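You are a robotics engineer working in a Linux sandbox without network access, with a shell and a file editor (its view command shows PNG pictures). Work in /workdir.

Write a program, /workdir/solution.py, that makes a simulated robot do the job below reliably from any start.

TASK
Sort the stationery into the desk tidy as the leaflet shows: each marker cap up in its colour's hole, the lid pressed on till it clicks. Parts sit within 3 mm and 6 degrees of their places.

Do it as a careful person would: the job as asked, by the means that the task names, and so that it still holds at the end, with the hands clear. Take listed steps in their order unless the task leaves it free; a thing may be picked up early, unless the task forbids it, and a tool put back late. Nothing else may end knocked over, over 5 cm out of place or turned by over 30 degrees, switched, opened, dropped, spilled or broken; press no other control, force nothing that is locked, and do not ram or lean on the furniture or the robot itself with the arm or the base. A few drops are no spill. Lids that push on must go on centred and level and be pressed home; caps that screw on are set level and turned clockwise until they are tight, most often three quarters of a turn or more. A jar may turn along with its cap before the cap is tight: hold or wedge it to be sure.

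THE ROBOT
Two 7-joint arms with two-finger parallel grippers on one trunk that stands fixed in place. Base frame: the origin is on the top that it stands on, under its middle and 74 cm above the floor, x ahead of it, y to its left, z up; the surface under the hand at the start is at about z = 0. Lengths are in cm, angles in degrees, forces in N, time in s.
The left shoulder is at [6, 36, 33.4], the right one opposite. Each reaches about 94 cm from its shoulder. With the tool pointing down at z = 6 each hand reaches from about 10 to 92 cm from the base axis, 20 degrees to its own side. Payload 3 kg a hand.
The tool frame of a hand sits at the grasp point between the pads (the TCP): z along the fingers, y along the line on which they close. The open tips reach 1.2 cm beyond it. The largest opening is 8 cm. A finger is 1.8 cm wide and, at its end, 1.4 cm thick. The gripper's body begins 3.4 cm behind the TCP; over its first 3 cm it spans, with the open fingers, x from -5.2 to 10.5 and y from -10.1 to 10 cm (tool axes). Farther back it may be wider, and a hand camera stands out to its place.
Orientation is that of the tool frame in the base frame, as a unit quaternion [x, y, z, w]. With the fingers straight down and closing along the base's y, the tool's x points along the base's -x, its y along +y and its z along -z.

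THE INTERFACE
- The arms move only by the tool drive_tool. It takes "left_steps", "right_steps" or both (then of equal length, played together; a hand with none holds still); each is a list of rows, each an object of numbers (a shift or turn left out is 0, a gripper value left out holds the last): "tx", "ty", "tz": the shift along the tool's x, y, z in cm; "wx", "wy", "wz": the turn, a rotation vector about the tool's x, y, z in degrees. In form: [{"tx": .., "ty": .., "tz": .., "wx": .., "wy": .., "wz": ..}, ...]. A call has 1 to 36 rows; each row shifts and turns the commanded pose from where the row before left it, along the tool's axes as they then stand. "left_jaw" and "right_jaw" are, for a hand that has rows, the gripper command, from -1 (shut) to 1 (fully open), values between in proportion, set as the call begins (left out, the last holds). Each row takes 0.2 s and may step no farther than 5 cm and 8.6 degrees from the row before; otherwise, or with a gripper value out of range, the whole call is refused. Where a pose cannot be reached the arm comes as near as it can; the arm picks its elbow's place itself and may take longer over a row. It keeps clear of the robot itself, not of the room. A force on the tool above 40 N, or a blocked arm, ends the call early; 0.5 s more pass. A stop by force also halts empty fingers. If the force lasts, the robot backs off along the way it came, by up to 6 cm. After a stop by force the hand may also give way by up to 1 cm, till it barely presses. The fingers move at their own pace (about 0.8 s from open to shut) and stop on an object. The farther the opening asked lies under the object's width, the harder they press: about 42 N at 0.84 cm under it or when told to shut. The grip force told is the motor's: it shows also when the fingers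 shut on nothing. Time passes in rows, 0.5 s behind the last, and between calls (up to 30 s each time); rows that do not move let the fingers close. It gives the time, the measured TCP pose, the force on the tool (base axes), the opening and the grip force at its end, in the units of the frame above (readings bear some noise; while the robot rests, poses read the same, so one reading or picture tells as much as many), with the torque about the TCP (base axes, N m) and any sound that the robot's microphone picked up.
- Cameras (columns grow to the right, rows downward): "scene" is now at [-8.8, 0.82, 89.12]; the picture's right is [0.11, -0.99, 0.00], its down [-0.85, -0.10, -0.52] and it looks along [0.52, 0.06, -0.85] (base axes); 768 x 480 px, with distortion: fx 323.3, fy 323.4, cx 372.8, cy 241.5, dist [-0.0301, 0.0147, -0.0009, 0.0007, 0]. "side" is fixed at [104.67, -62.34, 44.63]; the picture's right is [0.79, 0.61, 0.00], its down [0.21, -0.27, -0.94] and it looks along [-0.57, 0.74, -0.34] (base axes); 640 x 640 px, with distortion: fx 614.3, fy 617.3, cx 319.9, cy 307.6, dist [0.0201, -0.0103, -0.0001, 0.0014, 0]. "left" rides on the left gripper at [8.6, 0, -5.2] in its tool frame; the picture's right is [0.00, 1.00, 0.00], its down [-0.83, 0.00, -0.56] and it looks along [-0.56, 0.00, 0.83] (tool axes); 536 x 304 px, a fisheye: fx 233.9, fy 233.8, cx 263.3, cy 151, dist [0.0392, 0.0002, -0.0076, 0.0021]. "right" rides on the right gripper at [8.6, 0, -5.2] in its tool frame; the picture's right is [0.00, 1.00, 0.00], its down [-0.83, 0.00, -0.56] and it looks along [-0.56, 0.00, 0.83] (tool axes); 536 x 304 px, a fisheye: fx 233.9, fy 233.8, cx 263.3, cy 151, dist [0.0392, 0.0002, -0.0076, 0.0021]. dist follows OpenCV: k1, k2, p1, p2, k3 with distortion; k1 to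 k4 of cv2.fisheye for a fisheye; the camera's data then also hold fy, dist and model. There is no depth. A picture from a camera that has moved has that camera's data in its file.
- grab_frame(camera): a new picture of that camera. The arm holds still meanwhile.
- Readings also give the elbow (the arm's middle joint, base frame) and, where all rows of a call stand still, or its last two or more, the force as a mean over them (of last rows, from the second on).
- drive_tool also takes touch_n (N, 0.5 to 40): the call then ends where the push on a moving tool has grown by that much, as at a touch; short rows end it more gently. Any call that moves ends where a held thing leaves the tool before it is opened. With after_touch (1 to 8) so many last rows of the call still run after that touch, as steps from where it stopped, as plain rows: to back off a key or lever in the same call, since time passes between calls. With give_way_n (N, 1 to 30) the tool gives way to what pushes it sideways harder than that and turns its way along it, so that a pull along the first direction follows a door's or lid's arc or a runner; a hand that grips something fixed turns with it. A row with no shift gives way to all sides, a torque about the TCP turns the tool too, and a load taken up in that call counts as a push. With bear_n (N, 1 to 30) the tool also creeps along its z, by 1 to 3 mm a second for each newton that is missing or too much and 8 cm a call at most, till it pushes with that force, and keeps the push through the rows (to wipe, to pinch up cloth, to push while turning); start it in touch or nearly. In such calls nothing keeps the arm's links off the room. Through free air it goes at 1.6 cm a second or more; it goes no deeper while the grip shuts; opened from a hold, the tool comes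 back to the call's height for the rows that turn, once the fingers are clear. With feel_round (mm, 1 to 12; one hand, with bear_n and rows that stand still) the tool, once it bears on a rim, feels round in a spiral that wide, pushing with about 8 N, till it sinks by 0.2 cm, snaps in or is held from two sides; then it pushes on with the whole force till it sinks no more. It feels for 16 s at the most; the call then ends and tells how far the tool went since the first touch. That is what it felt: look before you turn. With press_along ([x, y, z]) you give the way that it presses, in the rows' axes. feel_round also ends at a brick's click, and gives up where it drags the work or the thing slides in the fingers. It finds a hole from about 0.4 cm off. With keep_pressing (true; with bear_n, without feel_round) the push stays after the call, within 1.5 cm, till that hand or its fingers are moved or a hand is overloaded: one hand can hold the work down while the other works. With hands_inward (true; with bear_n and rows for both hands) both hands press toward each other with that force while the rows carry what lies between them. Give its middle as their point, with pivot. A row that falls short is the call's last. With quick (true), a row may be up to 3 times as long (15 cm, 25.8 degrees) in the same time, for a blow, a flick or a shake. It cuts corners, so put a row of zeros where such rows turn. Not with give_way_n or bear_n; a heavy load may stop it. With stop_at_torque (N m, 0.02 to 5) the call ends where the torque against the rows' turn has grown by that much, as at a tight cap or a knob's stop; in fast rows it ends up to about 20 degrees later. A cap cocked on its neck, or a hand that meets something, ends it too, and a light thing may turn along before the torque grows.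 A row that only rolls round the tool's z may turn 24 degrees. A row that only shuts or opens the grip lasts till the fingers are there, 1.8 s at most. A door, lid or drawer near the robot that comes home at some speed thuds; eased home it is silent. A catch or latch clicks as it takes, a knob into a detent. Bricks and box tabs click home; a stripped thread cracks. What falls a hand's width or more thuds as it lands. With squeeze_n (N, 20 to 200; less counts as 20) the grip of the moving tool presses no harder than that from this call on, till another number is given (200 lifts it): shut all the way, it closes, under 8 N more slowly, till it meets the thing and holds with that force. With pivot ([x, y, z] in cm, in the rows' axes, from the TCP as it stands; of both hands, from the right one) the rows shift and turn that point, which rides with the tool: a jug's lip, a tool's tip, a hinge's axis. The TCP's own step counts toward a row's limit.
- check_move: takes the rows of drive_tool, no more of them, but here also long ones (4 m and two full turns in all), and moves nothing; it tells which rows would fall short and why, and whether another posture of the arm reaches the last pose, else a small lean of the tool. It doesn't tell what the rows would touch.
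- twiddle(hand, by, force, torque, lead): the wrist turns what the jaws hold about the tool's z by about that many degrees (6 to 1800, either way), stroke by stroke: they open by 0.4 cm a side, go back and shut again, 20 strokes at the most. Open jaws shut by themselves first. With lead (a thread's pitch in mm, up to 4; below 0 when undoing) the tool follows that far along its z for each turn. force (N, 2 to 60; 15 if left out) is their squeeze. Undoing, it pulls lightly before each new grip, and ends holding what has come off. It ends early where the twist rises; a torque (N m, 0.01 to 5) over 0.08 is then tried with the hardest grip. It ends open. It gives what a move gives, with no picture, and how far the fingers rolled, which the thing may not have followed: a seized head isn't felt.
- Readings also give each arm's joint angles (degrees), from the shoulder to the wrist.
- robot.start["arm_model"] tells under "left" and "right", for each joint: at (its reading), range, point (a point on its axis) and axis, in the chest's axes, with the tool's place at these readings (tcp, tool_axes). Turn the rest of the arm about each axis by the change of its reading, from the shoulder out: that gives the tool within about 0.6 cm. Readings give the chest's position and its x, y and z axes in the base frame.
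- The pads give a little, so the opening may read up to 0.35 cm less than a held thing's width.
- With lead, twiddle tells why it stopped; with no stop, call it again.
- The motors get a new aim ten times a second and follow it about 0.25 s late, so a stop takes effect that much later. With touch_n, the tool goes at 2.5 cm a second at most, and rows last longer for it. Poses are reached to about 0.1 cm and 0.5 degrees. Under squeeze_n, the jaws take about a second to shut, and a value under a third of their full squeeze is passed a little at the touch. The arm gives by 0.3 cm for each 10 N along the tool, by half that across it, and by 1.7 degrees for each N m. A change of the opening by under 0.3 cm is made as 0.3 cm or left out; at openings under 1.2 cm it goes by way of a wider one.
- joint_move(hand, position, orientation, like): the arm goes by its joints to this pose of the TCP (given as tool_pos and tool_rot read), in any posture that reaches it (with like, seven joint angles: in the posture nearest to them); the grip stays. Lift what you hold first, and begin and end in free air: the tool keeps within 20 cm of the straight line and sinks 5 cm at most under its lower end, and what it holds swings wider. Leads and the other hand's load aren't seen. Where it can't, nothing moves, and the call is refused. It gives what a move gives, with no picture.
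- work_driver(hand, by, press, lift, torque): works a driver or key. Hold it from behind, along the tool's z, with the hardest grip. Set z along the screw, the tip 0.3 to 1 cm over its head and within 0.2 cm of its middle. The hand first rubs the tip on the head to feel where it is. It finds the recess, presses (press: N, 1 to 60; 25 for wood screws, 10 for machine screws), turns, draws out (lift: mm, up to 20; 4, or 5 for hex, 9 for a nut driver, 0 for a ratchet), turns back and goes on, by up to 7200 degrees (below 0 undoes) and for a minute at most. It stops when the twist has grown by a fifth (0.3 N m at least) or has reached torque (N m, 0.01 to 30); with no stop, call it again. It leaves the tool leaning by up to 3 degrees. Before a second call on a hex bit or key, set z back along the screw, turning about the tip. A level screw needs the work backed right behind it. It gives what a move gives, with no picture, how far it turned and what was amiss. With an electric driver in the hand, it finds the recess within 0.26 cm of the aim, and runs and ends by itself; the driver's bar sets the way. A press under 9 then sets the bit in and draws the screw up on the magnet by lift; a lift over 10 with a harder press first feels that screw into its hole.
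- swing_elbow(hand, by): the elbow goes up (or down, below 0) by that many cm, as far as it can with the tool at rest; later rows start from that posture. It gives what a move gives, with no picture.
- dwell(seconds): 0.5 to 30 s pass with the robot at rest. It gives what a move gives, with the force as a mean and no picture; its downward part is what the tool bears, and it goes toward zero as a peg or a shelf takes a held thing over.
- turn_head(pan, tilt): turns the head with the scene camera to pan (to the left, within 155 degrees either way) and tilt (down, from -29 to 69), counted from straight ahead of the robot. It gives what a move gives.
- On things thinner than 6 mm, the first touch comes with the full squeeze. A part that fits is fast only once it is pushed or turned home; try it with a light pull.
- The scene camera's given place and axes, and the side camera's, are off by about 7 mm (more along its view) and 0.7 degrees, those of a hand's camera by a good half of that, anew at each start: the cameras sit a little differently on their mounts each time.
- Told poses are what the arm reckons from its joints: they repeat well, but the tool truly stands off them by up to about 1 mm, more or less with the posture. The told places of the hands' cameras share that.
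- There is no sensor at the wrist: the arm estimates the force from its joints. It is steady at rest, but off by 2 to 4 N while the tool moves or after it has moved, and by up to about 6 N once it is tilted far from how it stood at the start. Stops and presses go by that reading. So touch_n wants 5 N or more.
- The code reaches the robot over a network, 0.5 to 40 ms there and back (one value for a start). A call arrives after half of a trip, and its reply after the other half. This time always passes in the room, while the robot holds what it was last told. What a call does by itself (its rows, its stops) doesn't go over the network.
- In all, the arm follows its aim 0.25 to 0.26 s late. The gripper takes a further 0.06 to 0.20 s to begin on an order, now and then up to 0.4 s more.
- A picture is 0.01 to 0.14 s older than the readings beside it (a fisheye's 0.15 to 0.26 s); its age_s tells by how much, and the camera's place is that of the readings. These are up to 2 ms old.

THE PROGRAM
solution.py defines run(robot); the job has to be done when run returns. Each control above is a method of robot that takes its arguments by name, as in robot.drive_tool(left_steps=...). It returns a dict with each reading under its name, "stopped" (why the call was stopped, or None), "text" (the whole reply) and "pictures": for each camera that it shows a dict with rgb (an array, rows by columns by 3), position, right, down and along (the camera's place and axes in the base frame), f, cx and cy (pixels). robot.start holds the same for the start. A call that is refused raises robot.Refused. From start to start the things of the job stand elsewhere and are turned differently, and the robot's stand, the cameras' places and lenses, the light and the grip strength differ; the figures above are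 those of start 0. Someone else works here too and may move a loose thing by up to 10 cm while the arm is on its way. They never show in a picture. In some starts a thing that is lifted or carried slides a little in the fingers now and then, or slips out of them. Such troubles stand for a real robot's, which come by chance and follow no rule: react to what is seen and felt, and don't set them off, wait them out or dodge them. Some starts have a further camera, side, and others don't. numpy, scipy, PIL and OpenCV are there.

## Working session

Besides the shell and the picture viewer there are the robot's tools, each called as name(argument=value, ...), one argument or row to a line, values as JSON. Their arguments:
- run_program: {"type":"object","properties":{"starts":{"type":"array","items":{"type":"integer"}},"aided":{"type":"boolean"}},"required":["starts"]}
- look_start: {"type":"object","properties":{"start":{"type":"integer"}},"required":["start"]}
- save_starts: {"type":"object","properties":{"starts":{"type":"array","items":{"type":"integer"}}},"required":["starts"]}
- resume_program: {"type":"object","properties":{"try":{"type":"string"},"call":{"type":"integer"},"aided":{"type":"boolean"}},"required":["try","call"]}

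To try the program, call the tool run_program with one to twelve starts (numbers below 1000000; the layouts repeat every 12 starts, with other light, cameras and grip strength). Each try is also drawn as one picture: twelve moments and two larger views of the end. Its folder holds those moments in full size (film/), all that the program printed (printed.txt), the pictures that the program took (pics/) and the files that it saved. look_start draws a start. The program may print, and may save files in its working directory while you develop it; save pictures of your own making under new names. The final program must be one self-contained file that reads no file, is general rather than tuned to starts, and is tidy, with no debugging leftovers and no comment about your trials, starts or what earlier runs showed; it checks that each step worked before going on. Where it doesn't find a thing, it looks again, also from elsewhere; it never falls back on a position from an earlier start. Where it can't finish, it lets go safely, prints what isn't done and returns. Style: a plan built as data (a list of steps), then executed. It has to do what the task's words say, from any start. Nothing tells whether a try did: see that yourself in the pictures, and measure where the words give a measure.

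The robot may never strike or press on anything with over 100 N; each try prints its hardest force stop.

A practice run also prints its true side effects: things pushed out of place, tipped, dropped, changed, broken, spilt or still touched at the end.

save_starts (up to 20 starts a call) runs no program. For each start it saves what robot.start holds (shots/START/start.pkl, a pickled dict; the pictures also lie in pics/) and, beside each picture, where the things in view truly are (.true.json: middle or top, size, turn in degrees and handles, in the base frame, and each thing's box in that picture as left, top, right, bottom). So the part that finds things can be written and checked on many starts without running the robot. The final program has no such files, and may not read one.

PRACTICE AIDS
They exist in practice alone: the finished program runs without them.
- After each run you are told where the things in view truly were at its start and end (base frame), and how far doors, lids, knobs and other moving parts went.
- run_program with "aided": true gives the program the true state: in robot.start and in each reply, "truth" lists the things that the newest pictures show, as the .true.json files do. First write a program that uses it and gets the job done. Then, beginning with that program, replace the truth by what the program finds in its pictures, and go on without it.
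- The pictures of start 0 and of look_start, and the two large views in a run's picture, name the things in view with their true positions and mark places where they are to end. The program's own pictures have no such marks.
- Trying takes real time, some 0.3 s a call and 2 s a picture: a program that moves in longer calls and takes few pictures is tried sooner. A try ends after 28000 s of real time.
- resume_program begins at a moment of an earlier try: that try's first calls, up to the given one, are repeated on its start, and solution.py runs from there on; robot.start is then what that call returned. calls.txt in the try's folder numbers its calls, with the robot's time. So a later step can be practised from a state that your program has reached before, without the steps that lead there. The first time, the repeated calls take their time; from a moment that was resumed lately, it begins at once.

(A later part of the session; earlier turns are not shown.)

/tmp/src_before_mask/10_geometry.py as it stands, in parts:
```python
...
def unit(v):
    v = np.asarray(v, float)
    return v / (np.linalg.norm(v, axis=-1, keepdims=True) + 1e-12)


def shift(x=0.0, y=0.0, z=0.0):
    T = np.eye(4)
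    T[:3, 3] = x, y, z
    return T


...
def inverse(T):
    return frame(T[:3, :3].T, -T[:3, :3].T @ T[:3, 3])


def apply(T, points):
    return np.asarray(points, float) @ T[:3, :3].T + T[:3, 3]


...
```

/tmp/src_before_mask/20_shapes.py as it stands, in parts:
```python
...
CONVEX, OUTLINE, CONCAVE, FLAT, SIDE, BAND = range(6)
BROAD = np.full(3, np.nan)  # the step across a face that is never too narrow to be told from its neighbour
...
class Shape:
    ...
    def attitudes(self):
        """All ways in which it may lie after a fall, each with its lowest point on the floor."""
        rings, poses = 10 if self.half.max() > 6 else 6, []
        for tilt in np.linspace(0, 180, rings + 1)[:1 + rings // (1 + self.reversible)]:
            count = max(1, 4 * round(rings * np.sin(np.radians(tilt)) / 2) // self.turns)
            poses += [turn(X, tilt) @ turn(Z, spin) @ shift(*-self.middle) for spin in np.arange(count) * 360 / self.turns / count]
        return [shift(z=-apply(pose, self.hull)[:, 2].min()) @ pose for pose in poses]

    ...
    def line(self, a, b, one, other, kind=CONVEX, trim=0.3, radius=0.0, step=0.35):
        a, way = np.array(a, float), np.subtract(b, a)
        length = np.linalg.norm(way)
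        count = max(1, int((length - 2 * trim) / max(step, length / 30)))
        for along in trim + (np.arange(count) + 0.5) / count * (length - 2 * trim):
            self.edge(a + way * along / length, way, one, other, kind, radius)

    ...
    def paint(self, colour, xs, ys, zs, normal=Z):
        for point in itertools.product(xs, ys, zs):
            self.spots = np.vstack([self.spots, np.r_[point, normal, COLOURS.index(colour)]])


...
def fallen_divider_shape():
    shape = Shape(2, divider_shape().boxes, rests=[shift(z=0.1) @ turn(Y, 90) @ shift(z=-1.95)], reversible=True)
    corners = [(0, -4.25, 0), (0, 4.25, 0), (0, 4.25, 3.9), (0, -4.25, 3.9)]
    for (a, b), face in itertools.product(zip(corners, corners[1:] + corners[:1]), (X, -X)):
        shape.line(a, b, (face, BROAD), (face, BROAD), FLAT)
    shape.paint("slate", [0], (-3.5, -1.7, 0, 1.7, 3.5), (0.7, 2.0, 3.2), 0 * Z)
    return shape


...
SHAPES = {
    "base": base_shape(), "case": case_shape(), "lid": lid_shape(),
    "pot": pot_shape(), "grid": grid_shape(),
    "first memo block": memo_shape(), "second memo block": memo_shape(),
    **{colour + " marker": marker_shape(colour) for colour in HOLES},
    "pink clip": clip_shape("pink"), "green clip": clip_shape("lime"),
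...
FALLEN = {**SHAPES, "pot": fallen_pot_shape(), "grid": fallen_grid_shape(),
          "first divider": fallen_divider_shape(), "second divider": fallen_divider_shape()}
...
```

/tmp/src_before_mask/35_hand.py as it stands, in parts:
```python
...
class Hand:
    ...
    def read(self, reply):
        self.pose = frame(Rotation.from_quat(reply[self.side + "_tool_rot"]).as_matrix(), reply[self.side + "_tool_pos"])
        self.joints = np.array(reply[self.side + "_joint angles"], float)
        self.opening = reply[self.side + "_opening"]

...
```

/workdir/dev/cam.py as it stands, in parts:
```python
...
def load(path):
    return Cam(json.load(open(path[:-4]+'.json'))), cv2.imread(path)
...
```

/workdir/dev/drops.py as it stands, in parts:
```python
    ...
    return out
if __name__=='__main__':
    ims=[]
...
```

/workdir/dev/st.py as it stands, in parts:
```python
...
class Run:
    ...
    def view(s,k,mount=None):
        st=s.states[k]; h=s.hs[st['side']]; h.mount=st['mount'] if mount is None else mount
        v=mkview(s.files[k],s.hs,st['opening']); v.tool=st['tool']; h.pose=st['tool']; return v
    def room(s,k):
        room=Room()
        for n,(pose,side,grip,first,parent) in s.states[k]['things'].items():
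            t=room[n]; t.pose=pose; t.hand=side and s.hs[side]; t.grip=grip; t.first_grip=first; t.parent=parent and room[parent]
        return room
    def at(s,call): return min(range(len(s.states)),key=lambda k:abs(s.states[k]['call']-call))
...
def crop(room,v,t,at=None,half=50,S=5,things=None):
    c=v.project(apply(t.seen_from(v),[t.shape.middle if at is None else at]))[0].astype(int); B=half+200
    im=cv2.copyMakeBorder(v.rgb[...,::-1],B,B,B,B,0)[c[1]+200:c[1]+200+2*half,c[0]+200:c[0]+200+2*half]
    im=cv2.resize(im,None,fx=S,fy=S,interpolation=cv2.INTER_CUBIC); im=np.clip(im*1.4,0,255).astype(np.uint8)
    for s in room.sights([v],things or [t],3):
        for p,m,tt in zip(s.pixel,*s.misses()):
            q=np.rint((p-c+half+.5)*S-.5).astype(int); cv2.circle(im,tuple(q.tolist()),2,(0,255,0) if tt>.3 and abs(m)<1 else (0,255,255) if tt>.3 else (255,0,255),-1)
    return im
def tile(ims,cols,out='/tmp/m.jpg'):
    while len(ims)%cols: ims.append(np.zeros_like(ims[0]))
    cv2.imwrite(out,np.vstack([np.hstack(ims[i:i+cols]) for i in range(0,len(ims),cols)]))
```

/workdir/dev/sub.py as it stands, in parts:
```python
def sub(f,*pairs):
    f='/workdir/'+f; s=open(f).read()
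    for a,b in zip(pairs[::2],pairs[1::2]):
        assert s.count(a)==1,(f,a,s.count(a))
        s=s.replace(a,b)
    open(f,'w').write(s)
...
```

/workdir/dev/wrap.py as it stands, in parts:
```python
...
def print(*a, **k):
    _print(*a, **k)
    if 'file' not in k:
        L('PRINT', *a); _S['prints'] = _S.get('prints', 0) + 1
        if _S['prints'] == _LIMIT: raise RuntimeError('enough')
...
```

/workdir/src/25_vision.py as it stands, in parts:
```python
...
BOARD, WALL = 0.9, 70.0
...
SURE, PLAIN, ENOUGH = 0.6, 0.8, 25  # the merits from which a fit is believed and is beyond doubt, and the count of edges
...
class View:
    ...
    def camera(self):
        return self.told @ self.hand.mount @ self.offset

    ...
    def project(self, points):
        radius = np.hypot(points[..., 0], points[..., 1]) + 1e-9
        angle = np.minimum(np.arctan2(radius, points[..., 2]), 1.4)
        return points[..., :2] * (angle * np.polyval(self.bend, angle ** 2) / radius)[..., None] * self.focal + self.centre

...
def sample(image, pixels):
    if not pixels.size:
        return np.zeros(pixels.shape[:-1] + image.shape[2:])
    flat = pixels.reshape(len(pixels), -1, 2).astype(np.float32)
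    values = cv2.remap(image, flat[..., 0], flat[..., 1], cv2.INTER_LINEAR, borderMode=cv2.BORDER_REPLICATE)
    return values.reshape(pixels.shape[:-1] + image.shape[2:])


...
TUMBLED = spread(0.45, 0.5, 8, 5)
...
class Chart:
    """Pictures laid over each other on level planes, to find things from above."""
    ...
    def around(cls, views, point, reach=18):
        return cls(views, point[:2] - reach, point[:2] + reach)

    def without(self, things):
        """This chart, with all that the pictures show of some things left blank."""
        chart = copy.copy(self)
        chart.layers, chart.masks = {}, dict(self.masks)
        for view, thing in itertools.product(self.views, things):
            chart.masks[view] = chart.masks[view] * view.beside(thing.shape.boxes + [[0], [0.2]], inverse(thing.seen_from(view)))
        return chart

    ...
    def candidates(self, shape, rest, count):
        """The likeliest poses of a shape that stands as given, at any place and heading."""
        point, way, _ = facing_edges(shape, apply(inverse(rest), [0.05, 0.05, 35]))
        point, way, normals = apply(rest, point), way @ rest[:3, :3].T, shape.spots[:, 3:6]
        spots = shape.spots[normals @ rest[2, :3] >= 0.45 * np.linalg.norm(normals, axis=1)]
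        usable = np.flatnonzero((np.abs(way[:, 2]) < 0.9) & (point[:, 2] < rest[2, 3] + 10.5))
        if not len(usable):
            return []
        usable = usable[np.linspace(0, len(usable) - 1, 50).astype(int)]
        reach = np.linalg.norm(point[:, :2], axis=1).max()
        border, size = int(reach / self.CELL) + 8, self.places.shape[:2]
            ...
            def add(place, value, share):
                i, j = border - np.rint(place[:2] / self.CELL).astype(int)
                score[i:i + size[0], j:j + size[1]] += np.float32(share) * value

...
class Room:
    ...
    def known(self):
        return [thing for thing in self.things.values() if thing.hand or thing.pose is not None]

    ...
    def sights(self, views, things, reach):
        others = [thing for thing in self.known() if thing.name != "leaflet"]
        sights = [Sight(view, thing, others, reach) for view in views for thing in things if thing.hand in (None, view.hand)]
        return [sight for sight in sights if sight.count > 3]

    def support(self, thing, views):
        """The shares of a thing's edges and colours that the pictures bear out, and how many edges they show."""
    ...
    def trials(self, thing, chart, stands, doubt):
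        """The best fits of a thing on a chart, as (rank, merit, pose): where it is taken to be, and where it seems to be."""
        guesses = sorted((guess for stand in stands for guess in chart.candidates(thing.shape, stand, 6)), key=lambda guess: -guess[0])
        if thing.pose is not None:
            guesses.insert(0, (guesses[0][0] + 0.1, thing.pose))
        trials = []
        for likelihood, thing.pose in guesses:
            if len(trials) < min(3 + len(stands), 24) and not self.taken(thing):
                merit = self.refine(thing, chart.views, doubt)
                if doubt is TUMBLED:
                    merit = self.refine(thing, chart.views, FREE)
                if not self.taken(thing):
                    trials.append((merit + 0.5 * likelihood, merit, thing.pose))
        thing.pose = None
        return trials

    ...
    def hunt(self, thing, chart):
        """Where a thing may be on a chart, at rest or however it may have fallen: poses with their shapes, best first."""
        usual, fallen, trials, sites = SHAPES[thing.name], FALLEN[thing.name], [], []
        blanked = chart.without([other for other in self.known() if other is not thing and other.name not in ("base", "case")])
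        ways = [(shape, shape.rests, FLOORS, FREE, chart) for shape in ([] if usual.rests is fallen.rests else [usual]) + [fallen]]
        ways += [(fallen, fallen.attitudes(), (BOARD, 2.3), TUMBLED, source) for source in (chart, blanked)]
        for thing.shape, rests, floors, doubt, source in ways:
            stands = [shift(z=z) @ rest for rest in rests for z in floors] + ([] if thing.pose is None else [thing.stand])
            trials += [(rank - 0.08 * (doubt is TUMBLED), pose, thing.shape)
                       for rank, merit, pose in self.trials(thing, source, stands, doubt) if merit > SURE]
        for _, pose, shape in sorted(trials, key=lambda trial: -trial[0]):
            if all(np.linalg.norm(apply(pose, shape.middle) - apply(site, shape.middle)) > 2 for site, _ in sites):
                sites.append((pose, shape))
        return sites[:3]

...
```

```bash
cd /workdir && cat > dev/t46.py <<'E'
exec(open('/workdir/dev/st.py').read())
import time
ims=[]
for run,call,true,yaw,near in (('026_start204',535,(41.9,19.0,6.1),-102,(41.8,20.5,2)),('024_start187',645,(41.5,6.7,6.6),-102,(43,6,4.))):
    r=Run(run); k=r.at(call); room=r.room(k); t=room['second divider']; vs=[r.view(j) for j in (k-2,k-1,k)]
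    t.shape=FALLEN[t.name]
    ch0=Chart.around(vs,np.array(near)); t.pose=None; ch=ch0.without([o for o in room.known() if o.name not in ("base","case")])
    stands=[shift(z=z)@q for q in t.shape.attitudes() for z in (BOARD,2.3)]
    tr=room.trials(t,ch,stands,TUMBLED)
    for rank,m,p in tr:
        t.pose=p; print(round(rank,2),round(m,2),t.middle,p[:3,0],round(t.foot,2),np.round(room.support(t,vs),2),[s.count for s in room.sights(vs,[t],3)], 'TRUE' if np.linalg.norm(t.middle-true)<1.5 else '')
    for rank,m,p in sorted(tr,key=lambda x:-x[0])[:1]:
        t.pose=p; ims+=[crop(room,v,t,half=80,S=3) for v in vs]
tile(ims,3)
E
OMP_NUM_THREADS=1 python3 dev/t46.py
```

```text
1.53 0.9 [25.31 25.5   5.63] [ 0.03 -1.    0.01] 1.3 [ 0.93  0.98 75.  ] [13, 62] 
1.54 0.91 [25.32 25.5   5.78] [-0.03  1.   -0.01] 1.44 [ 0.95  0.98 74.  ] [12, 62] 
1.51 0.9 [25.29 25.5   5.33] [ 0.03 -1.    0.01] 1.01 [ 0.93  0.98 75.  ] [13, 62] 
1.49 0.89 [25.2  25.5   5.21] [-0.03  1.   -0.01] 0.94 [ 0.93  0.98 75.  ] [13, 62] 
1.46 0.86 [41.78 18.79  5.29] [-0.2  -0.98  0.01] 1.45 [  0.88   0.9  170.  ] [52, 59, 59] TRUE
1.43 0.86 [41.74 18.8   5.26] [ 0.2   0.98 -0.01] 1.41 [  0.88   0.9  167.  ] [49, 59, 59] TRUE
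1.16 0.61 [37.37 19.79  6.99] [1.   0.01 0.06] 2.75 [  0.62   0.85 186.  ] [62, 62, 62] 
1.12 0.57 [37.23 22.42  7.01] [-0.98 -0.    0.18] 2.61 [  0.59   0.85 163.  ] [62, 62, 39] 
1.4 0.86 [41.84 19.24  6.77] [-0.19 -0.98  0.02] 2.78 [  0.87   0.92 177.  ] [53, 62, 62] TRUE
1.41 0.89 [41.1   7.73  3.83] [-0.   -0.81  0.58] 2.15 [ 0.93  0.93 67.  ] [30, 22, 15] 
1.01 0.54 [41.62 25.07  2.52] [-0.05  0.33  0.94] 1.55 [  0.55   0.99 163.  ] [53, 49, 61] 
0.96 0.48 [39.54 24.02  3.48] [ 0.12 -0.68  0.72] 0.25 [  0.5    0.99 129.  ] [39, 46, 44] 
1.34 0.87 [41.72  6.32  3.05] [-0.02 -0.44  0.9 ] 1.94 [ 0.9   0.94 77.  ] [26, 29, 22] 
0.89 0.42 [38.72 23.25  4.35] [0.14 0.53 0.84] 1.74 [  0.43   0.97 166.  ] [62, 61, 43] 
0.95 0.48 [39.54 24.02  3.48] [ 0.12 -0.68  0.72] 0.25 [  0.5    0.99 129.  ] [39, 46, 44] 
0.95 0.48 [38.78 23.27  4.68] [ 0.22 -0.43  0.88] 2.35 [  0.49   0.99 167.  ] [61, 61, 45] 
0.94 0.47 [38.93 23.28  4.6 ] [ 0.06 -0.43  0.9 ] 2.58 [  0.48   0.99 154.  ] [61, 49, 44] 
1.09 0.63 [41.85 17.64  2.55] [-0.34 -0.68  0.65] 0.18 [  0.65   0.92 105.  ] [35, 35, 35] 
1.38 0.92 [41.15 27.27  0.05] [-0.    0.98  0.2 ] -2.02 [ 0.97  0.6  59.  ] [21, 15, 23] 
0.94 0.47 [38.93 23.28  4.6 ] [ 0.06 -0.43  0.9 ] 2.58 [  0.48   0.99 154.  ] [61, 49, 44] 
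0.94 0.48 [42.8  18.37  5.37] [-0.06 -0.89  0.45] 1.16 [  0.49   0.94 138.  ] [49, 36, 53] TRUE
1.01 0.55 [41.52 20.72  2.67] [0.08 0.55 0.83] 1.12 [  0.56   0.99 110.  ] [35, 37, 38] 
0.77 0.31 [41.76 27.59  3.73] [ 0.01 -0.93  0.36] 1.79 [  0.7    0.27 154.  ] [50, 52, 52] 
0.94 0.48 [41.55 26.47  4.51] [-0.   -0.94  0.35] 2.6 [  0.49   0.96 174.  ] [54, 60, 60] 
1.34 0.68 [34.58 19.56  3.1 ] [1.   0.   0.04] 1.04 [  0.7    0.98 123.  ] [62, 33, 28] 
1.32 0.67 [34.56 16.5   3.1 ] [1.   0.   0.06] 1.11 [  0.68   0.99 129.  ] [53, 31, 45] 
1.33 0.68 [34.57 15.84  3.12] [ 1.   -0.01  0.06] 1.02 [  0.7    0.99 131.  ] [53, 30, 48] 
1.31 0.66 [34.6  18.23  3.21] [ 1.   -0.    0.05] 1.1 [  0.68   0.98 125.  ] [58, 33, 34] 
1.3 0.66 [34.56 16.09  3.08] [1.   0.   0.06] 1.12 [  0.67   0.99 130.  ] [53, 30, 47] 
1.15 0.52 [34.57 13.34  3.45] [1.   0.02 0.08] 1.08 [  0.53   0.99 157.  ] [54, 41, 62] 
1.33 0.7 [34.89 12.32  2.96] [ 0.99 -0.01 -0.13] 0.94 [  0.72   0.91 157.  ] [53, 42, 62] 
1.19 0.56 [34.77 17.74  4.42] [ 1.   -0.09  0.  ] 0.42 [  0.58   0.99 105.  ] [44, 26, 35] 
1.1 0.47 [34.46 10.82  2.96] [ 1.   -0.04  0.07] 0.75 [  0.48   0.99 168.  ] [53, 53, 62] 
1.28 0.66 [34.87 -8.31  2.95] [ 0.99 -0.   -0.12] 0.75 [  0.67   0.99 137.  ] [59, 16, 62] 
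1.2 0.59 [34.76  9.56  2.68] [ 0.99 -0.04 -0.14] 0.33 [  0.6    0.95 159.  ] [44, 53, 62] 
1.2 0.59 [34.74  8.77  2.66] [ 0.99 -0.04 -0.14] 0.26 [  0.6    0.96 159.  ] [44, 53, 62] 
1.24 0.64 [42.02  6.73  3.93] [ 0.38  0.93 -0.01] -0.66 [ 0.67  0.99 63.  ] [37, 17, 9] 
1.2 0.59 [34.66 19.05  5.89] [ 0.99 -0.01 -0.16] 1.44 [ 0.62  0.98 88.  ] [53, 9, 26] 
1.32 0.71 [34.9  19.44  4.16] [-0.99  0.03  0.13] 0.44 [  0.73   0.96 103.  ] [62, 17, 24] 
1.32 0.71 [41.42  6.87  4.52] [-0.4  -0.92  0.02] -0.1 [ 0.75  0.99 65.  ] [39, 17, 9] 
1.32 0.71 [34.94 19.56  7.68] [ 0.99 -0.   -0.16] 3.09 [ 0.74  0.98 82.  ] [53, 9, 20] 
1.19 0.59 [34.81 19.17  5.28] [ 1.   -0.09 -0.05] 1.41 [ 0.61  0.98 95.  ] [44, 24, 27] 
1.18 0.58 [34.91 15.27  3.98] [ 1.   -0.03 -0.07] 0.22 [  0.59   0.95 115.  ] [44, 21, 50] 
1.27 0.67 [34.86 -7.38  2.89] [ 0.99 -0.   -0.12] 0.82 [  0.68   0.99 143.  ] [59, 22, 62] 
1.17 0.58 [34.75 19.95  4.31] [ 1.   -0.08  0.  ] 0.38 [ 0.6   0.99 98.  ] [44, 31, 23] 
1.14 0.54 [34.96 13.75  4.36] [-1.   -0.03  0.07] 0.58 [  0.55   0.96 158.  ] [62, 34, 62] 
1.21 0.62 [34.75 16.35  6.6 ] [ 0.99 -0.   -0.15] 2.52 [ 0.64  0.99 91.  ] [47, 44] 
1.13 0.54 [35.03 -7.42  4.32] [ 0.99 -0.   -0.12] 0.76 [  0.55   0.99 150.  ] [62, 26, 62] 
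```

View /tmp/m.jpg

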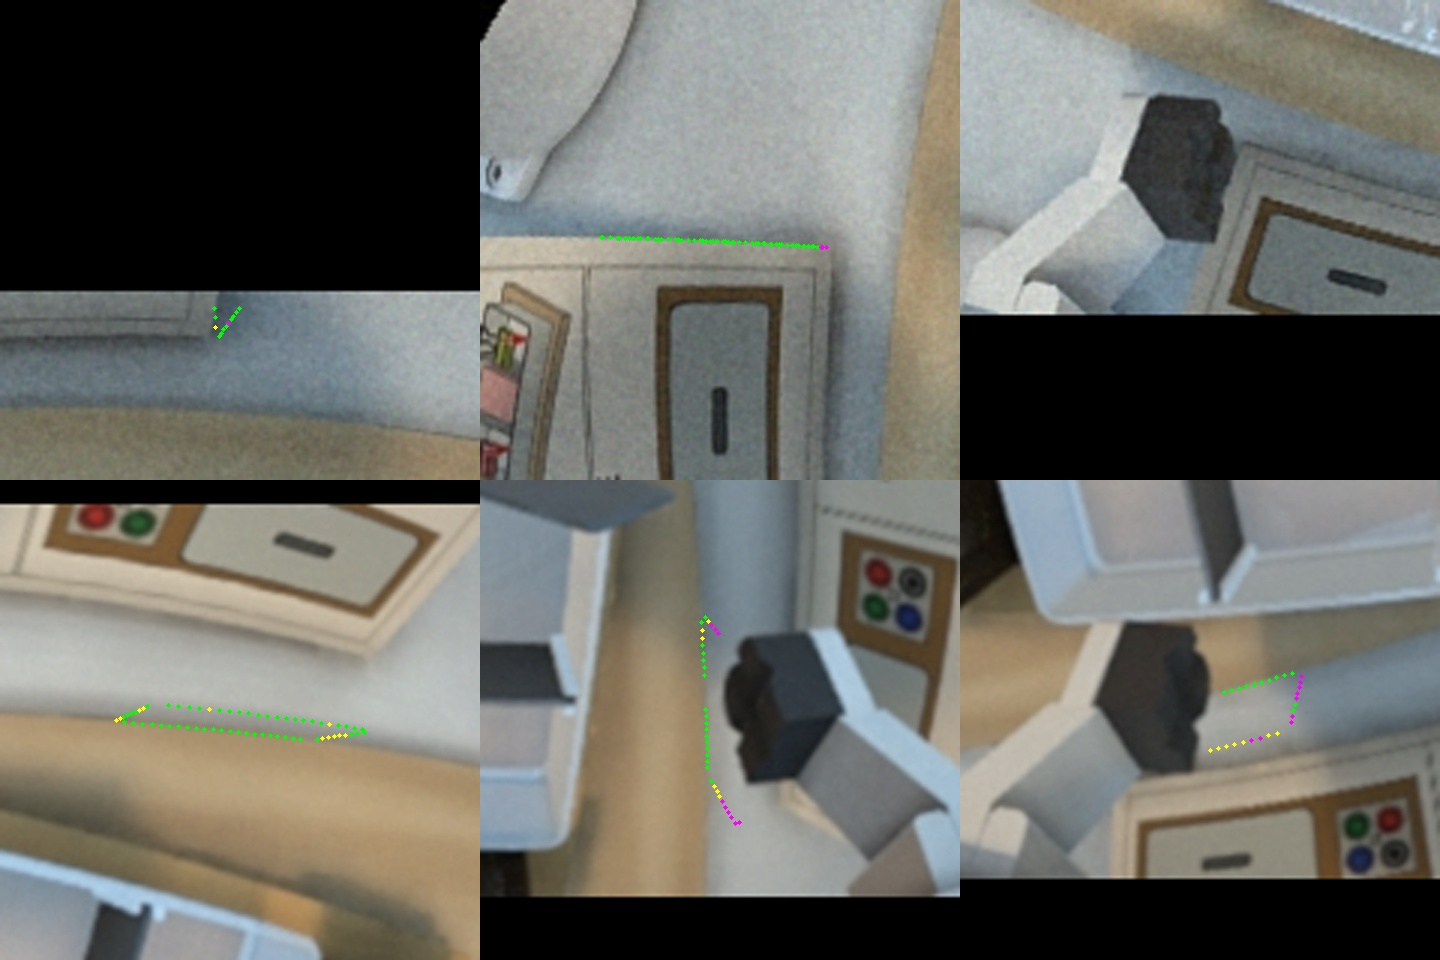

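```bash
cd /workdir && cat dev/wrap.py | head -120; grep -l ' hunt ' runs/*/log.txt | wc -l; grep -h ' hunt ' runs/*/log.txt | awk '{print $4,$5}' | sort | uniq -c
```

```text
# ======================================================================== practice log
import time as _time, pickle as _pickle, traceback as _tb
np.set_printoptions(precision=2, suppress=True, linewidth=220)
_log = open('log.txt', 'w'); _S = dict(truth={}, t=0, calls=0, pic=0, all={})
def L(*a): print('%4d %6.1f' % (_S['calls'], _S['t']), *a, file=_log, flush=True)
def _fmt(T): return 'None' if T is None else '%s y%.1f l%.1f' % (T[:3, 3].round(2), heading(T), lean(T))
_NAMES = {'bamboo base':'base','mesh pot':'pot','marker grid':'grid','frosted case':'case','frosted lid':'lid','slotted block':'holder','big pink clip':'pink clip','big green clip':'green clip','memo block':'block','divider':'divider'}
def _truth(thing):
    c = [t for t in _S['truth'] if (_NAMES.get(t['name'], t['name'].replace(' flipchart', '')) in (thing.name, thing.name.split()[-1]))]
    if not c or (thing.pose is None and not thing.hand): return ''
    P = thing.hand.pose @ thing.grip if thing.hand else thing.pose
    m = apply(P, thing.shape.middle - ([0, 0, .3] if 'clip' in thing.name else 0))
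    t = min(c, key=lambda t: np.linalg.norm(m - t['centre'])); per = 360 / thing.shape.turns if 'marker' not in thing.name else 360
    return 'TRUE d%s dy%.1f tilt%s' % ((m - t['centre']).round(2), (heading(P) - t['yaw'] + per / 2) % per - per / 2, t['tilt'])
class _Robot:
    def __init__(s, r): s.r = r; s.start = r.start; s.Refused = r.Refused
    def __getattr__(s, n):
        def f(**k):
            r = getattr(s.r, n)(**k); _S['calls'] += 1; _S['t'] = r.get('time', _S['t'])
            if n == 'grab_frame' and 'truth' in r: _S['truth'] = r['truth']
            if n == 'joint_move': L('   joint_move', k['hand'], np.array(k['like']))
            heard = [l for l in r['text'].split('\n') if l.startswith('heard')]
            if r.get('stopped') or heard:
                h = 'left' if 'left_steps' in k or k.get('hand') == 'left' else 'right'
                L('   stop', 'touch' if 'asked' in (r.get('stopped') or '') else (r.get('stopped') or '')[:160], heard, r.get(h + '_tool_pos'), r.get(h + '_wrist_force'), r.get(h + '_opening'), r.get(h + '_joint angles') if 'asked' not in (r.get('stopped') or 'asked') else '')
            return r
        return f
def _wrap(cls, name, after=None, before=None):
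    f = getattr(cls, name)
    def g(s, *a, **k):
        if before: before(s, *a, **k)
        r = f(s, *a, **k)
        if after: after(s, r, *a, **k)
        return r
    setattr(cls, name, g)
def _overlay(room, v, name, things=None):
    im = cv2.resize(np.clip(v.image * 1.15, 0, 255).astype(np.uint8)[..., ::-1], None, fx=1.5, fy=1.5, interpolation=cv2.INTER_CUBIC)
    for s in room.sights([v], things or room.known(), 3):
        for p, m, t in zip(s.pixel, *s.misses()):
            q = np.rint((p + .5) * 1.5 - .5).astype(int); im[q[1]:q[1] + 2, q[0]:q[0] + 2] = (0, 255, 0) if t > .3 and abs(m) < 1.2 else (0, 255, 255) if t > .3 else (0, 0, 255)
    cv2.imwrite('o%03d_%s.jpg' % (_S['calls'], name.replace(' ', '')), im)
_states = []
def _pic(s, r, *a):
    _S['view'] = r; room = _S['job'].room
    _states.append(dict(call=_S['calls'], side=s.side, opening=s.opening, mount=s.mount, tool=s.pose, truth=_S['truth'], step=_S.get('step'),
        things={n: (t.pose, t.hand and t.hand.side, t.grip, t.first_grip, t.parent and t.parent.name) for n, t in room.things.items()}))
_wrap(Hand, 'picture', _pic)
_wrap(Hand, 'jaws', lambda s, r, o: L('   jaws', o, s.opening, s.pose[:3, 3]))
def _tr(s, r, t, *a): _S['trials'] = [(round(float(x[0]), 2), round(float(x[1]), 2)) for x in r]
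_wrap(Room, 'trials', _tr)
_wrap(Room, 'search', lambda s, r, t, *a, **k: L('  search', t.name, r, _fmt(t.pose), _S['trials'][:6], _truth(t)))
_wrap(Room, 'hunt', lambda s, r, t, *a, **k: L('  hunt', t.name, [(apply(p, h.middle).round(1), round(lean(p))) for p, h in r], sorted(_S['trials'])[::-1][:1]))
_wrap(Job, 'confirm', lambda s, r, t, c: (L('  confirm', t.name, r, _fmt(t.pose), _truth(t)), _overlay(s.room, _S['view'], 'confirm' + t.name)))
_wrap(Job, 'hand_over', lambda s, r, st: L(' handed over', s.busy.side, s.busy.grasp.pose[:3, 3], s.busy.grasp.pose[:3, 2], s.busy.pose[:3, 3]), lambda s, st: L(' hand over'))
_wrap(Job, 'slide', lambda s, r, st, h, t: L(' slid', _fmt(s.room[st.thing].pose)))
_D = [1, 1, 1, 57, 57, 57]
_wrap(Room, 'survey', lambda s, r, a, b: ([L('mount', v.hand.side, to_twist(v.hand.mount) * _D) for v in (a[0], a[-1])], [L('  found', t.name, _fmt(t.pose), '' if t.pose is None else round(s.merit(t, a + b), 2), _truth(t)) for t in s.things.values()]))
_wrap(Job, 'choose', lambda s, r, st, *a: L(' choose', st.thing, r[0].side, st.grasps.index(r[1]), r[1].pose[:3, 3], r[1].width, 'tilt %.0f' % (180 - lean(s.room[st.thing].pose @ r[1].pose)), r[0].chain.posture(s.room[st.thing].pose @ r[1].pose).round()))
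_wrap(Job, 'route', lambda s, r, h, g: _S.update(route=r))
_wrap(Job, 'travel', lambda s, r, h, g: L('   travel', h.side, g[:3, 3], 'via %.0f' % _S['route'][0][-1][2, 3], h.joints.round().astype(int), 'dev %d' % np.abs(h.joints - h.chain.posture(g)).max(), 'elbow %.1f' % s.room.elbow_room(h.chain.limbs(h.joints))))
_wrap(Job, 'approach', lambda s, r, st, *a: (L(' approach', _fmt(s.room[st.thing].pose), to_twist(_S['view'].offset) * _D, _truth(s.room[st.thing])), _overlay(s.room, _S['view'], 'pre' + st.thing)))
def _lu(s, dr, st, hand, *a):
    t = hand.load; p = s.room[st.parent]; r = _S['view']; at = shift(*t.pose[:3, 3]) if 0 else shift(*p.middle); _states[-1].update(drift=dr, fitted=t.grip)
    L('  line_up grip', to_twist(t.grip @ hand.grasp.pose) * _D, np.round(s.room.support(t, [r]), 2), _truth(t), '| parent', np.round(s.room.support(p, [r]), 2), _truth(p), 'drift', to_twist(inverse(at) @ dr @ at) * _D); _overlay(s.room, r, 'hover' + st.thing)
_wrap(Job, 'line_up', _lu)
_wrap(Job, 'lower', lambda s, r, st, h, tool, height: L('  lower', r, 'entry', len(tool), 'height %.2f' % height, h.pose[:3, 3] - tool[-1][:3, 3]))
_wrap(Job, 'error', lambda s, r, st: _S.update(err=r))
def _ins(s, r, st, views, *a):
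    t = s.room[st.thing]; L(' seated', st.thing, r, len(views), np.round(_S['err'], 2), to_twist(inverse(min(s.seats(st), key=lambda p: gap(p, t.pose)[1])) @ t.pose) * _D, np.round(s.room.support(t, views), 2), _truth(t))
    if views: _overlay(s.room, views[-1], 'done' + st.thing)
_wrap(Job, 'seated', _ins)
_wrap(Job, 'do', before=lambda s, st: (L('=====', st.thing), _S.update(step=st.thing)))
_print = print; _LIMIT = 8
def print(*a, **k):
    _print(*a, **k)
    if 'file' not in k:
        L('PRINT', *a); _S['prints'] = _S.get('prints', 0) + 1
        if _S['prints'] == _LIMIT: raise RuntimeError('enough')
def run(robot):
    t0 = _time.process_time()
    try: _S['job'] = Job(_Robot(robot)); _S['job'].run()
    except Exception: L(_tb.format_exc()); _print(_tb.format_exc()[-700:])
    _pickle.dump(_states, open('states.pkl', 'wb'))
    L('cpu', _time.process_time() - t0)
28
      4 black marker
      3 blue marker
      1 case [(array([45.6,
      3 case [(array([45.9,
      2 case [(array([46.1,
      1 case [(array([48.5,
     36 first divider
      3 first memo
      3 green clip
      2 green marker
      1 grid True
      7 grid [(array([
      1 lid [(array([45.5,
      1 lid [(array([46.
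      1 lid [(array([51.5,
      3 pink clip
      1 pot True
      9 pot [(array([
      2 pot [(array([34.2,
      5 pot [(array([34.3,
      1 pot [(array([41.9,
      1 pot [(array([45.5,
      1 pot [(array([46.9,
      3 pot [(array([49.6,
      1 pot [(array([49.7,
      4 pot [(array([49.8,
      1 pot [(array([50.4,
      1 pot [(array([50.5,
      3 red marker
     33 second divider
      4 second memo
```

```bash
cd /workdir && cat > dev/hb.py <<'E'
exec(open('/workdir/dev/st.py').read())
import re
from multiprocessing import Pool
NAMES={'mesh pot':'pot','marker grid':'grid','frosted case':'case','frosted lid':'lid','big pink clip':'pink clip','big green clip':'green clip','memo block':'block','divider':'divider'}
def cases():
    out=[]; seen=set()
    for f in sorted(glob.glob('/workdir/runs/*/log.txt')):
        run=f.split('/')[-2]
        hunts=[(int(m[1]),m[2]) for l in open(f) if (m:=re.match(r'\s*(\d+)\s+\S+\s+hunt ([a-z ]+?) [\[TF]',l))]
        if not hunts: continue
        try: r=Run(run)
        except Exception as e: print(run,'skip',e); continue
        for call,name in hunts:
            k=r.at(call); sts=r.states[k-2:k+1]
            if len({s['side'] for s in sts})>1 or sts[-1]['call']!=call or call-sts[0]['call']>12 or sts[-1]['things'][name][1]: continue
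            vs=[r.view(j) for j in (k-2,k-1,k)]
            A=sum(np.eye(3)-np.outer(v.camera[:3,2],v.camera[:3,2]) for v in vs); b=sum((np.eye(3)-np.outer(v.camera[:3,2],v.camera[:3,2]))@v.camera[:3,3] for v in vs)
            near=np.linalg.lstsq(A,b,rcond=None)[0]
            c=[np.array(t['centre']) for s in sts for t in s['truth'] if NAMES.get(t['name'],t['name'].replace(' flipchart','')) in (name,name.split()[-1])]
            sib=[apply(p[0],SHAPES[n].middle) for n,p in sts[-1]['things'].items() if n!=name and n.split()[-1]==name.split()[-1] and name.split()[-1] in('block','divider') and p[0] is not None]
            c=[x for x in c if all(np.linalg.norm(x-s)>.8 for s in sib) and np.abs(x-near)[:2].max()<16]
            if not c: continue
            key=(run,name,tuple(np.round(c[-1]/1.5)))
            if key in seen: continue
            seen.add(key); out.append((run,k,name,near,c[-1]))
    return out
def one(c):
    run,k,name,near,true=c; r=Run(run); room=r.room(k); t=room[name]; vs=[r.view(j) for j in (k-2,k-1,k)]; t.pose=None; t.parent=None
    t0=time.process_time(); res=[]
    for p,s in room.hunt(t,Chart.around(vs,near)):
        t.pose,t.shape=p,s; e,col,n=room.support(t,vs); res.append((np.linalg.norm(t.middle-true),e,n))
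    hit=next((i for i,x in enumerate(res) if x[0]<1.3),'-')
    return hit,'%s %s k%d %s hit %s  %s  %.0fs'%(run,name,k,true,hit,' '.join('%.1f/%.2f/%d'%x for x in res),time.process_time()-t0)
if __name__=='__main__':
    if not os.path.exists('/tmp/hb.pkl'): pickle.dump(cases(),open('/tmp/hb.pkl','wb'))
    cs=[c for c in pickle.load(open('/tmp/hb.pkl','rb')) if len(sys.argv)<2 or sys.argv[1] in c[2]]
    with Pool(2) as p: res=p.map(one,cs,1)
    for h,l in res: print(l)
    print({h:sum(x[0]==h for x in res) for h in (0,1,2,'-')})
E
cat dev/lib.py; cp src/25_vision.py /tmp/25_mask.py; git -C /workdir status 2>/dev/null | head -1; cp /tmp/src_before_mask/25_vision.py src/25_vision.py; sed -i 's/\[0.05, 0.05, 35\]/[0, 0, 35]/' src/25_vision.py; OMP_NUM_THREADS=1 python3 dev/hb.py > /tmp/hb0.txt; cp /tmp/25_mask.py src/25_vision.py; cat /tmp/hb0.txt
```

```text
import glob, os
def load_src(g, upto='99'):
    for f in sorted(glob.glob('/workdir/src/*.py')):
        if os.path.basename(f)[:2] <= upto: exec(compile(open(f).read(), f, 'exec'), g)
Still running in the background as job /tmp/bash_jobs.1000/c71e41b94393 (pid 10369).
```

```bash
cat /tmp/hb0.txt | cut -c1-150; cd /workdir; grep -c without src/25_vision.py
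```

```text
021_start162 first divider k29 [ 47.9 -18.8   1. ] hit 0  0.2/0.92/173 13.8/0.91/27 16.5/0.95/40  8s
021_start162 second divider k29 [ 48.  -22.8   3.4] hit 0  0.1/0.93/124 4.6/0.92/173 15.8/0.91/27  7s
021_start162 pot k38 [ 42.5 -13.2   5.4] hit 0  0.1/0.92/247  10s
021_start162 second divider k51 [ 54.8 -19.9   1.9] hit 0  0.2/0.84/186 23.5/0.78/34 25.7/0.84/54  9s
021_start162 grid k66 [ 54.5 -13.7   3.1] hit 0  0.1/0.93/637  20s
021_start163 first divider k31 [57.  -0.4  1.9] hit 0  0.3/0.93/186 25.2/0.91/74 25.1/0.86/100  8s
021_start163 second divider k71 [56.7 -0.3  1.8] hit 1  22.6/0.96/186 0.2/0.93/146 15.9/0.74/44  8s
022_start164 pot k17 [ 44.7 -16.4   4.7] hit 0  1.2/0.71/241 1.6/0.62/237  8s
022_start164 grid k32 [ 54.5 -13.8   3.1] hit 0  0.1/0.96/624  15s
022_start164 green marker k45 [62.8  6.1  1.8] hit 0  0.1/0.96/281 2.2/0.72/282  8s
022_start164 blue marker k58 [63.5  2.3  1.8] hit 0  0.1/0.98/268 3.1/0.68/256 2.2/0.77/272  8s
022_start164 black marker k61 [62.7 -0.9  1.7] hit 0  0.1/0.94/282 2.8/0.66/283  7s
022_start164 blue marker k67 [45.   1.6  9.1] hit -    6s
022_start164 red marker k74 [62.6 -7.   1.8] hit 0  0.1/0.97/281  8s
022_start164 case k103 [45.7 34.5  3.2] hit 0  0.1/0.93/265 2.5/0.64/259 2.4/0.63/268  30s
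022_start164 first divider k122 [ 50.3 -18.7   1. ] hit 0  0.2/0.98/186 14.9/0.81/67 11.7/0.70/114  6s
022_start164 second divider k125 [ 48.  -22.6   3.4] hit 0  0.1/0.97/137 17.2/0.98/53 10.4/0.93/108  7s
022_start164 first divider k132 [ 50.4 -16.3   1. ] hit 0  0.1/0.96/186 18.2/1.00/40 7.0/0.78/112  6s
022_start164 second divider k151 [ 51.6 -13.5   1. ] hit 0  0.2/0.96/186 7.5/0.78/108 21.4/1.00/18  7s
022_start164 first memo block k167 [54.3 14.8  4.4] hit 0  0.3/0.88/248 10.8/0.67/201  8s
022_start164 second memo block k180 [59.8 24.   1.8] hit 0  0.1/0.86/212 14.3/0.62/183  7s
022_start164 pink clip k193 [ 63.6 -14.    1.4] hit 0  0.3/0.91/152 2.9/0.68/158  9s
022_start164 green clip k206 [54.8 30.2  1.4] hit 0  0.5/0.83/152 2.8/0.66/160  9s
022_start164 lid k223 [45.5 43.3  2.3] hit 0  0.0/0.98/357  33s
022_start165 pot k17 [34.5 -9.9  4.7] hit 0  0.2/0.92/252  6s
022_start166 pot k17 [ 33.3 -16.1   5.3] hit 0  0.1/0.97/241  7s
022_start166 pot k20 [ 28.  -16.2   4.5] hit 0  0.1/0.69/207  6s
022_start166 grid k49 [ 54.4 -13.7   3.1] hit 0  0.1/0.96/624  20s
022_start166 green marker k62 [62.4  5.1  1.8] hit 0  0.1/0.98/280 2.2/0.73/282  9s
022_start166 blue marker k75 [62.6 10.8  1.8] hit 0  0.1/0.98/280 2.2/0.71/280 3.1/0.70/282  8s
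022_start166 red marker k79 [62.6 -7.1  1.8] hit 0  0.1/0.97/282  10s
022_start166 black marker k92 [62.6 -0.7  1.8] hit 0  0.0/0.95/280 3.0/0.65/280 2.3/0.73/282  8s
022_start166 case k114 [46.  36.2  3.2] hit 0  0.1/0.87/266  42s
022_start166 first divider k133 [ 51.2 -12.1   1. ] hit 0  0.1/0.99/186 15.9/0.78/38 18.7/0.68/168  9s
022_start166 first divider k149 [46.4 14.   4.3] hit -  12.3/0.84/70 13.1/0.81/115 14.8/0.77/157  8s
022_start166 second divider k171 [ 45.6 -24.1   2.6] hit 0  0.2/0.97/186 3.3/0.77/149 5.9/0.67/171  9s
022_start166 first divider k193 [46.5 16.3  2.4] hit -  15.2/0.88/78 13.9/0.78/141 16.9/0.73/23  11s
022_start166 first memo block k263 [56.6 17.1  1.8] hit 0  0.1/0.82/202 13.8/0.72/205  9s
022_start166 second memo block k279 [60.3 23.   1.8] hit 0  0.1/0.82/208 2.2/0.62/195  10s
022_start166 pink clip k292 [ 64.  -13.9   1.4] hit 0  0.3/0.95/152 2.7/0.65/158  11s
022_start166 green clip k305 [63.9 39.4  1.4] hit 0  0.2/0.79/142  11s
022_start166 lid k318 [51.6 41.5  2.3] hit 0  0.1/0.86/358  43s
022_start167 pot k17 [50.6 -0.1  6.5] hit 0  1.2/0.72/179 3.3/0.68/181  9s
023_start157 pot k17 [46.9 -1.9  7.2] hit 0  0.1/0.94/201 1.9/0.79/161  8s
023_start161 pot k17 [ 45.1 -15.6   4.7] hit 0  1.2/0.62/252  9s
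023_start161 grid k20 [ 54.5 -13.7   3.1] hit 0  0.1/0.88/571  21s
023_start165 pot k17 [ 39.2 -11.4   5.4] hit 0  0.0/1.00/204  10s
023_start167 pot k18 [ 37.4 -11.    5.4] hit 0  0.2/0.96/207  10s
023_start168 pot k28 [41.9 -0.1  6.4] hit 0  0.1/0.99/181 2.0/0.82/153 2.5/0.64/170  10s
023_start170 pot k17 [ 45.5 -10.5   4.7] hit 0  1.1/0.71/257 1.5/0.69/244  9s
024_start186 grid k36 [ 44.5 -13.3   3.1] hit 0  0.1/0.89/647  21s
024_start186 red marker k36 [62.8 -6.9  1.8] hit 0  0.1/0.94/259 2.9/0.73/249  11s
024_start186 black marker k36 [62.7 -0.7  1.8] hit 0  0.1/0.95/221 3.1/0.63/240 2.1/0.66/184  10s
024_start186 first divider k36 [ 48.  -26.7   3.4] hit 0  0.2/0.99/84 4.6/0.75/115 35.1/0.90/30  8s
024_start186 second divider k36 [ 48.  -22.7   3.4] hit 0  0.2/0.93/113 23.4/0.93/35 32.0/0.90/30  8s
024_start186 grid k40 [ 44.9 -12.6   3.1] hit 0  0.1/0.90/624  22s
024_start187 second divider k91 [41.5  6.7  6.6] hit -  14.1/0.97/62 8.7/0.94/67 12.2/0.90/92  9s
024_start187 second divider k112 [43.5  8.   4.4] hit 1  9.8/0.98/57 0.1/0.98/168  10s
024_start188 case k67 [46.2 11.9  4.7] hit 0  0.2/0.82/202 3.4/0.67/261  45s
024_start188 second divider k106 [ 48.  -22.9   3.4] hit 1  2.9/0.98/186 0.1/0.96/146 20.3/1.00/17  9s
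024_start188 first divider k109 [ 48.  -22.9   3.4] hit 1  3.0/0.94/92 1.0/0.86/134 17.1/0.86/45  11s
024_start188 second divider k116 [ 48.4 -32.3   0.6] hit 0  0.1/0.94/186 23.8/0.87/20 24.8/0.84/25  9s
024_start188 second divider k126 [ 47.3 -34.1   0.1] hit 0  0.2/0.99/186 12.3/0.93/69 5.8/0.72/108  10s
024_start190 grid k23 [ 54.5 -13.7   3.1] hit 0  0.1/0.96/624  22s
024_start191 grid k23 [ 49.3 -13.7   3.1] hit 0  0.1/0.96/624  22s
024_start191 pink clip k103 [43.8 10.8  5.1] hit 2  9.6/1.00/30 9.2/1.00/30 0.3/0.90/156  14s
025_start186 lid k113 [45.9 49.8  2.3] hit 0  0.1/1.00/360  46s
025_start188 second memo block k89 [64.7 21.5  1.8] hit 0  0.1/0.92/233 17.7/0.63/166  10s
025_start194 first divider k68 [ 48.  -17.7   3.4] hit 0  0.1/0.98/152 18.7/0.77/38 13.2/0.81/120  9s
025_start194 second divider k240 [ 48.  -21.7   3.4] hit 0  0.2/0.93/152 12.6/0.74/136 17.8/0.68/100  10s
025_start197 green clip k101 [68.8 42.3  1.2] hit 0  0.3/0.93/152  12s
025_start198 case k61 [46.  37.   3.2] hit 0  0.1/0.99/270 2.7/0.63/266 2.9/0.62/270  46s
026_start194 second divider k77 [ 48.  -17.7   3.4] hit 0  0.3/0.91/132 13.1/0.82/119 18.6/0.74/38  10s
026_start200 pot k17 [ 42.5 -13.2   5.4] hit 0  0.1/0.85/207  10s
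026_start200 case k69 [45.9 36.9  3.2] hit 0  0.1/0.91/270  48s
026_start200 case k76 [48.5 38.6  3.2] hit 0  0.1/0.91/269 2.6/0.62/267 2.4/0.61/248  46s
026_start200 first memo block k110 [59.7 24.1  1.8] hit 0  0.3/0.84/212  11s
026_start204 second divider k76 [41.9 19.   6.1] hit -  15.1/0.94/38 9.9/0.85/120 8.6/1.00/66  10s
026_start206 second divider k77 [ 48.  -17.7   3.4] hit 0  0.3/0.92/152 19.2/0.88/59 17.2/0.71/105  10s
026_start207 case k61 [46.  37.1  3.2] hit 0  0.2/0.91/266 15.7/0.68/61  47s
026_start208 second memo block k89 [62.5 18.8  1.8] hit 0  0.1/0.97/275  10s
{0: 71, 1: 4, 2: 1, '-': 5}
3
```

```bash
cd /workdir && python3 - <<'E'
exec(open('dev/sub.py').read())
sub('src/20_shapes.py',
'''        shape.line(a, b, (face, BROAD), (face, BROAD), FLAT)
    shape.paint("slate"''',
'''        across = unit(np.cross(face, np.subtract(b, a)))
        shape.line(a, b, (face, across), (face, -across), FLAT)
    shape.paint("slate"''')
sub('src/25_vision.py',
'''        guesses = sorted((guess for stand in stands for guess in chart.candidates(thing.shape, stand, 6)), key=lambda guess: -guess[0])
''',
'''        guesses = sorted((guess for stand in stands for guess in chart.candidates(thing.shape, stand, 6)), key=lambda guess: -guess[0])
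''',
'''            trials += [(rank - 0.08 * (doubt is TUMBLED), pose, thing.shape)
                       for rank, merit, pose in self.trials(thing, source, stands, doubt) if merit > SURE]
''',
'''            guess = thing.pose
            for rank, merit, thing.pose in self.trials(thing, source, stands, doubt):
                if merit > SURE and thing.foot > -0.6:
                    scarce = ENOUGH / (ENOUGH + self.support(thing, chart.views)[2])
                    trials.append((rank - scarce - 0.08 * (doubt is TUMBLED), thing.pose, thing.shape))
            thing.pose = None
''')
sub('src/25_vision.py','            guess = thing.pose\n','')
E
OMP_NUM_THREADS=1 python3 dev/hb.py divider | cut -c1-150
```

```text
021_start162 first divider k29 [ 47.9 -18.8   1. ] hit 0  0.2/0.92/173 22.7/0.74/102 22.5/0.72/101  19s
021_start162 second divider k29 [ 48.  -22.8   3.4] hit 0  0.1/0.93/124 4.6/0.92/173 23.3/0.74/102  18s
021_start162 second divider k51 [ 54.8 -19.9   1.9] hit 0  0.2/0.84/186 26.5/0.92/70 24.3/0.64/95  20s
021_start163 first divider k31 [57.  -0.4  1.9] hit 0  0.3/0.93/186 24.3/0.72/125 26.1/0.69/108  18s
021_start163 second divider k71 [56.7 -0.3  1.8] hit 1  22.6/0.96/186 0.2/0.93/146 23.8/0.72/101  19s
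022_start164 first divider k122 [ 50.3 -18.7   1. ] hit 0  0.2/0.98/186 17.9/0.70/121 19.9/0.74/104  18s
022_start164 second divider k125 [ 48.  -22.6   3.4] hit 0  0.1/0.97/137 17.1/0.76/90 18.9/0.75/79  20s
022_start164 first divider k132 [ 50.4 -16.3   1. ] hit 0  0.1/0.96/186 7.0/0.78/112 18.5/0.72/123  19s
022_start164 second divider k151 [ 51.6 -13.5   1. ] hit 0  0.2/0.96/186 7.5/0.78/108 19.2/0.70/118  19s
022_start166 first divider k133 [ 51.2 -12.1   1. ] hit 0  0.1/0.99/186 15.9/0.78/38  17s
022_start166 first divider k149 [46.4 14.   4.3] hit -  16.9/0.73/134 15.9/0.75/113 12.1/0.70/134  17s
022_start166 second divider k171 [ 45.6 -24.1   2.6] hit 0  0.2/0.97/186 3.3/0.77/149  13s
022_start166 first divider k193 [46.5 16.3  2.4] hit -  12.2/0.77/133 12.6/0.75/135 12.3/0.73/133  22s
024_start186 first divider k36 [ 48.  -26.7   3.4] hit 0  0.2/0.99/84 4.6/0.75/115 6.3/0.63/112  17s
024_start186 second divider k36 [ 48.  -22.7   3.4] hit 0  0.2/0.93/113 2.4/0.63/112 8.3/0.64/124  19s
024_start187 second divider k91 [41.5  6.7  6.6] hit -  9.7/0.76/168 13.5/0.75/76 12.8/0.67/178  17s
024_start187 second divider k112 [43.5  8.   4.4] hit -  9.8/0.98/57 17.5/0.79/25  16s
024_start188 second divider k106 [ 48.  -22.9   3.4] hit 1  2.9/0.98/186 0.1/0.96/146  16s
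024_start188 first divider k109 [ 48.  -22.9   3.4] hit 0  1.0/0.86/134 10.5/0.95/9  14s
024_start188 second divider k116 [ 48.4 -32.3   0.6] hit 0  0.1/0.94/186 9.5/0.95/6  14s
024_start188 second divider k126 [ 47.3 -34.1   0.1] hit 0  0.2/0.99/186 3.4/0.85/66 11.2/0.69/98  15s
025_start194 first divider k68 [ 48.  -17.7   3.4] hit 0  0.1/0.98/152 18.7/0.77/38  15s
025_start194 second divider k240 [ 48.  -21.7   3.4] hit 0  0.2/0.93/152 12.4/0.97/5  15s
026_start194 second divider k77 [ 48.  -17.7   3.4] hit 0  0.1/0.93/152 18.6/0.74/38  15s
026_start204 second divider k76 [41.9 19.   6.1] hit 2  7.8/0.79/179 9.9/0.85/120 0.4/0.94/109  20s
026_start206 second divider k77 [ 48.  -17.7   3.4] hit 0  0.3/0.92/152 19.2/0.88/59  16s
{0: 19, 1: 2, 2: 1, '-': 4}
```

```bash
cd /workdir && cat > dev/t47.py <<'E'
exec(open('/workdir/dev/st.py').read())
ims=[]
for run,k,name,near,true in pickle.load(open('/tmp/hb.pkl','rb')):
    if (run[-3:],k) not in (('166',149),('166',193),('187',91),('187',112),('204',76),('164',122)): continue
    r=Run(run); vs=[r.view(j) for j in (k-2,k-1,k)]; row=[]
    for v in vs:
        c=v.project(apply(inverse(v.camera),[true]))[0]; tt=sample(v.tints,c[None]+np.array([[0,0.]]))[0]; c=c.astype(int); B=90
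        im=cv2.copyMakeBorder(v.rgb[...,::-1],B+200,B+200,B+200,B+200,0)[c[1]+200:c[1]+200+2*B,c[0]+200:c[0]+200+2*B]
        im=cv2.resize(im,None,fx=1.4,fy=1.4,interpolation=cv2.INTER_CUBIC); cv2.putText(im,'%s %d %s'%(run[-3:],k,tt.round(2)),(2,12),0,.4,(0,255,255),1); ims.append(im)
tile(ims,6)
E
python3 dev/t47.py
```

```text
(no output)
```

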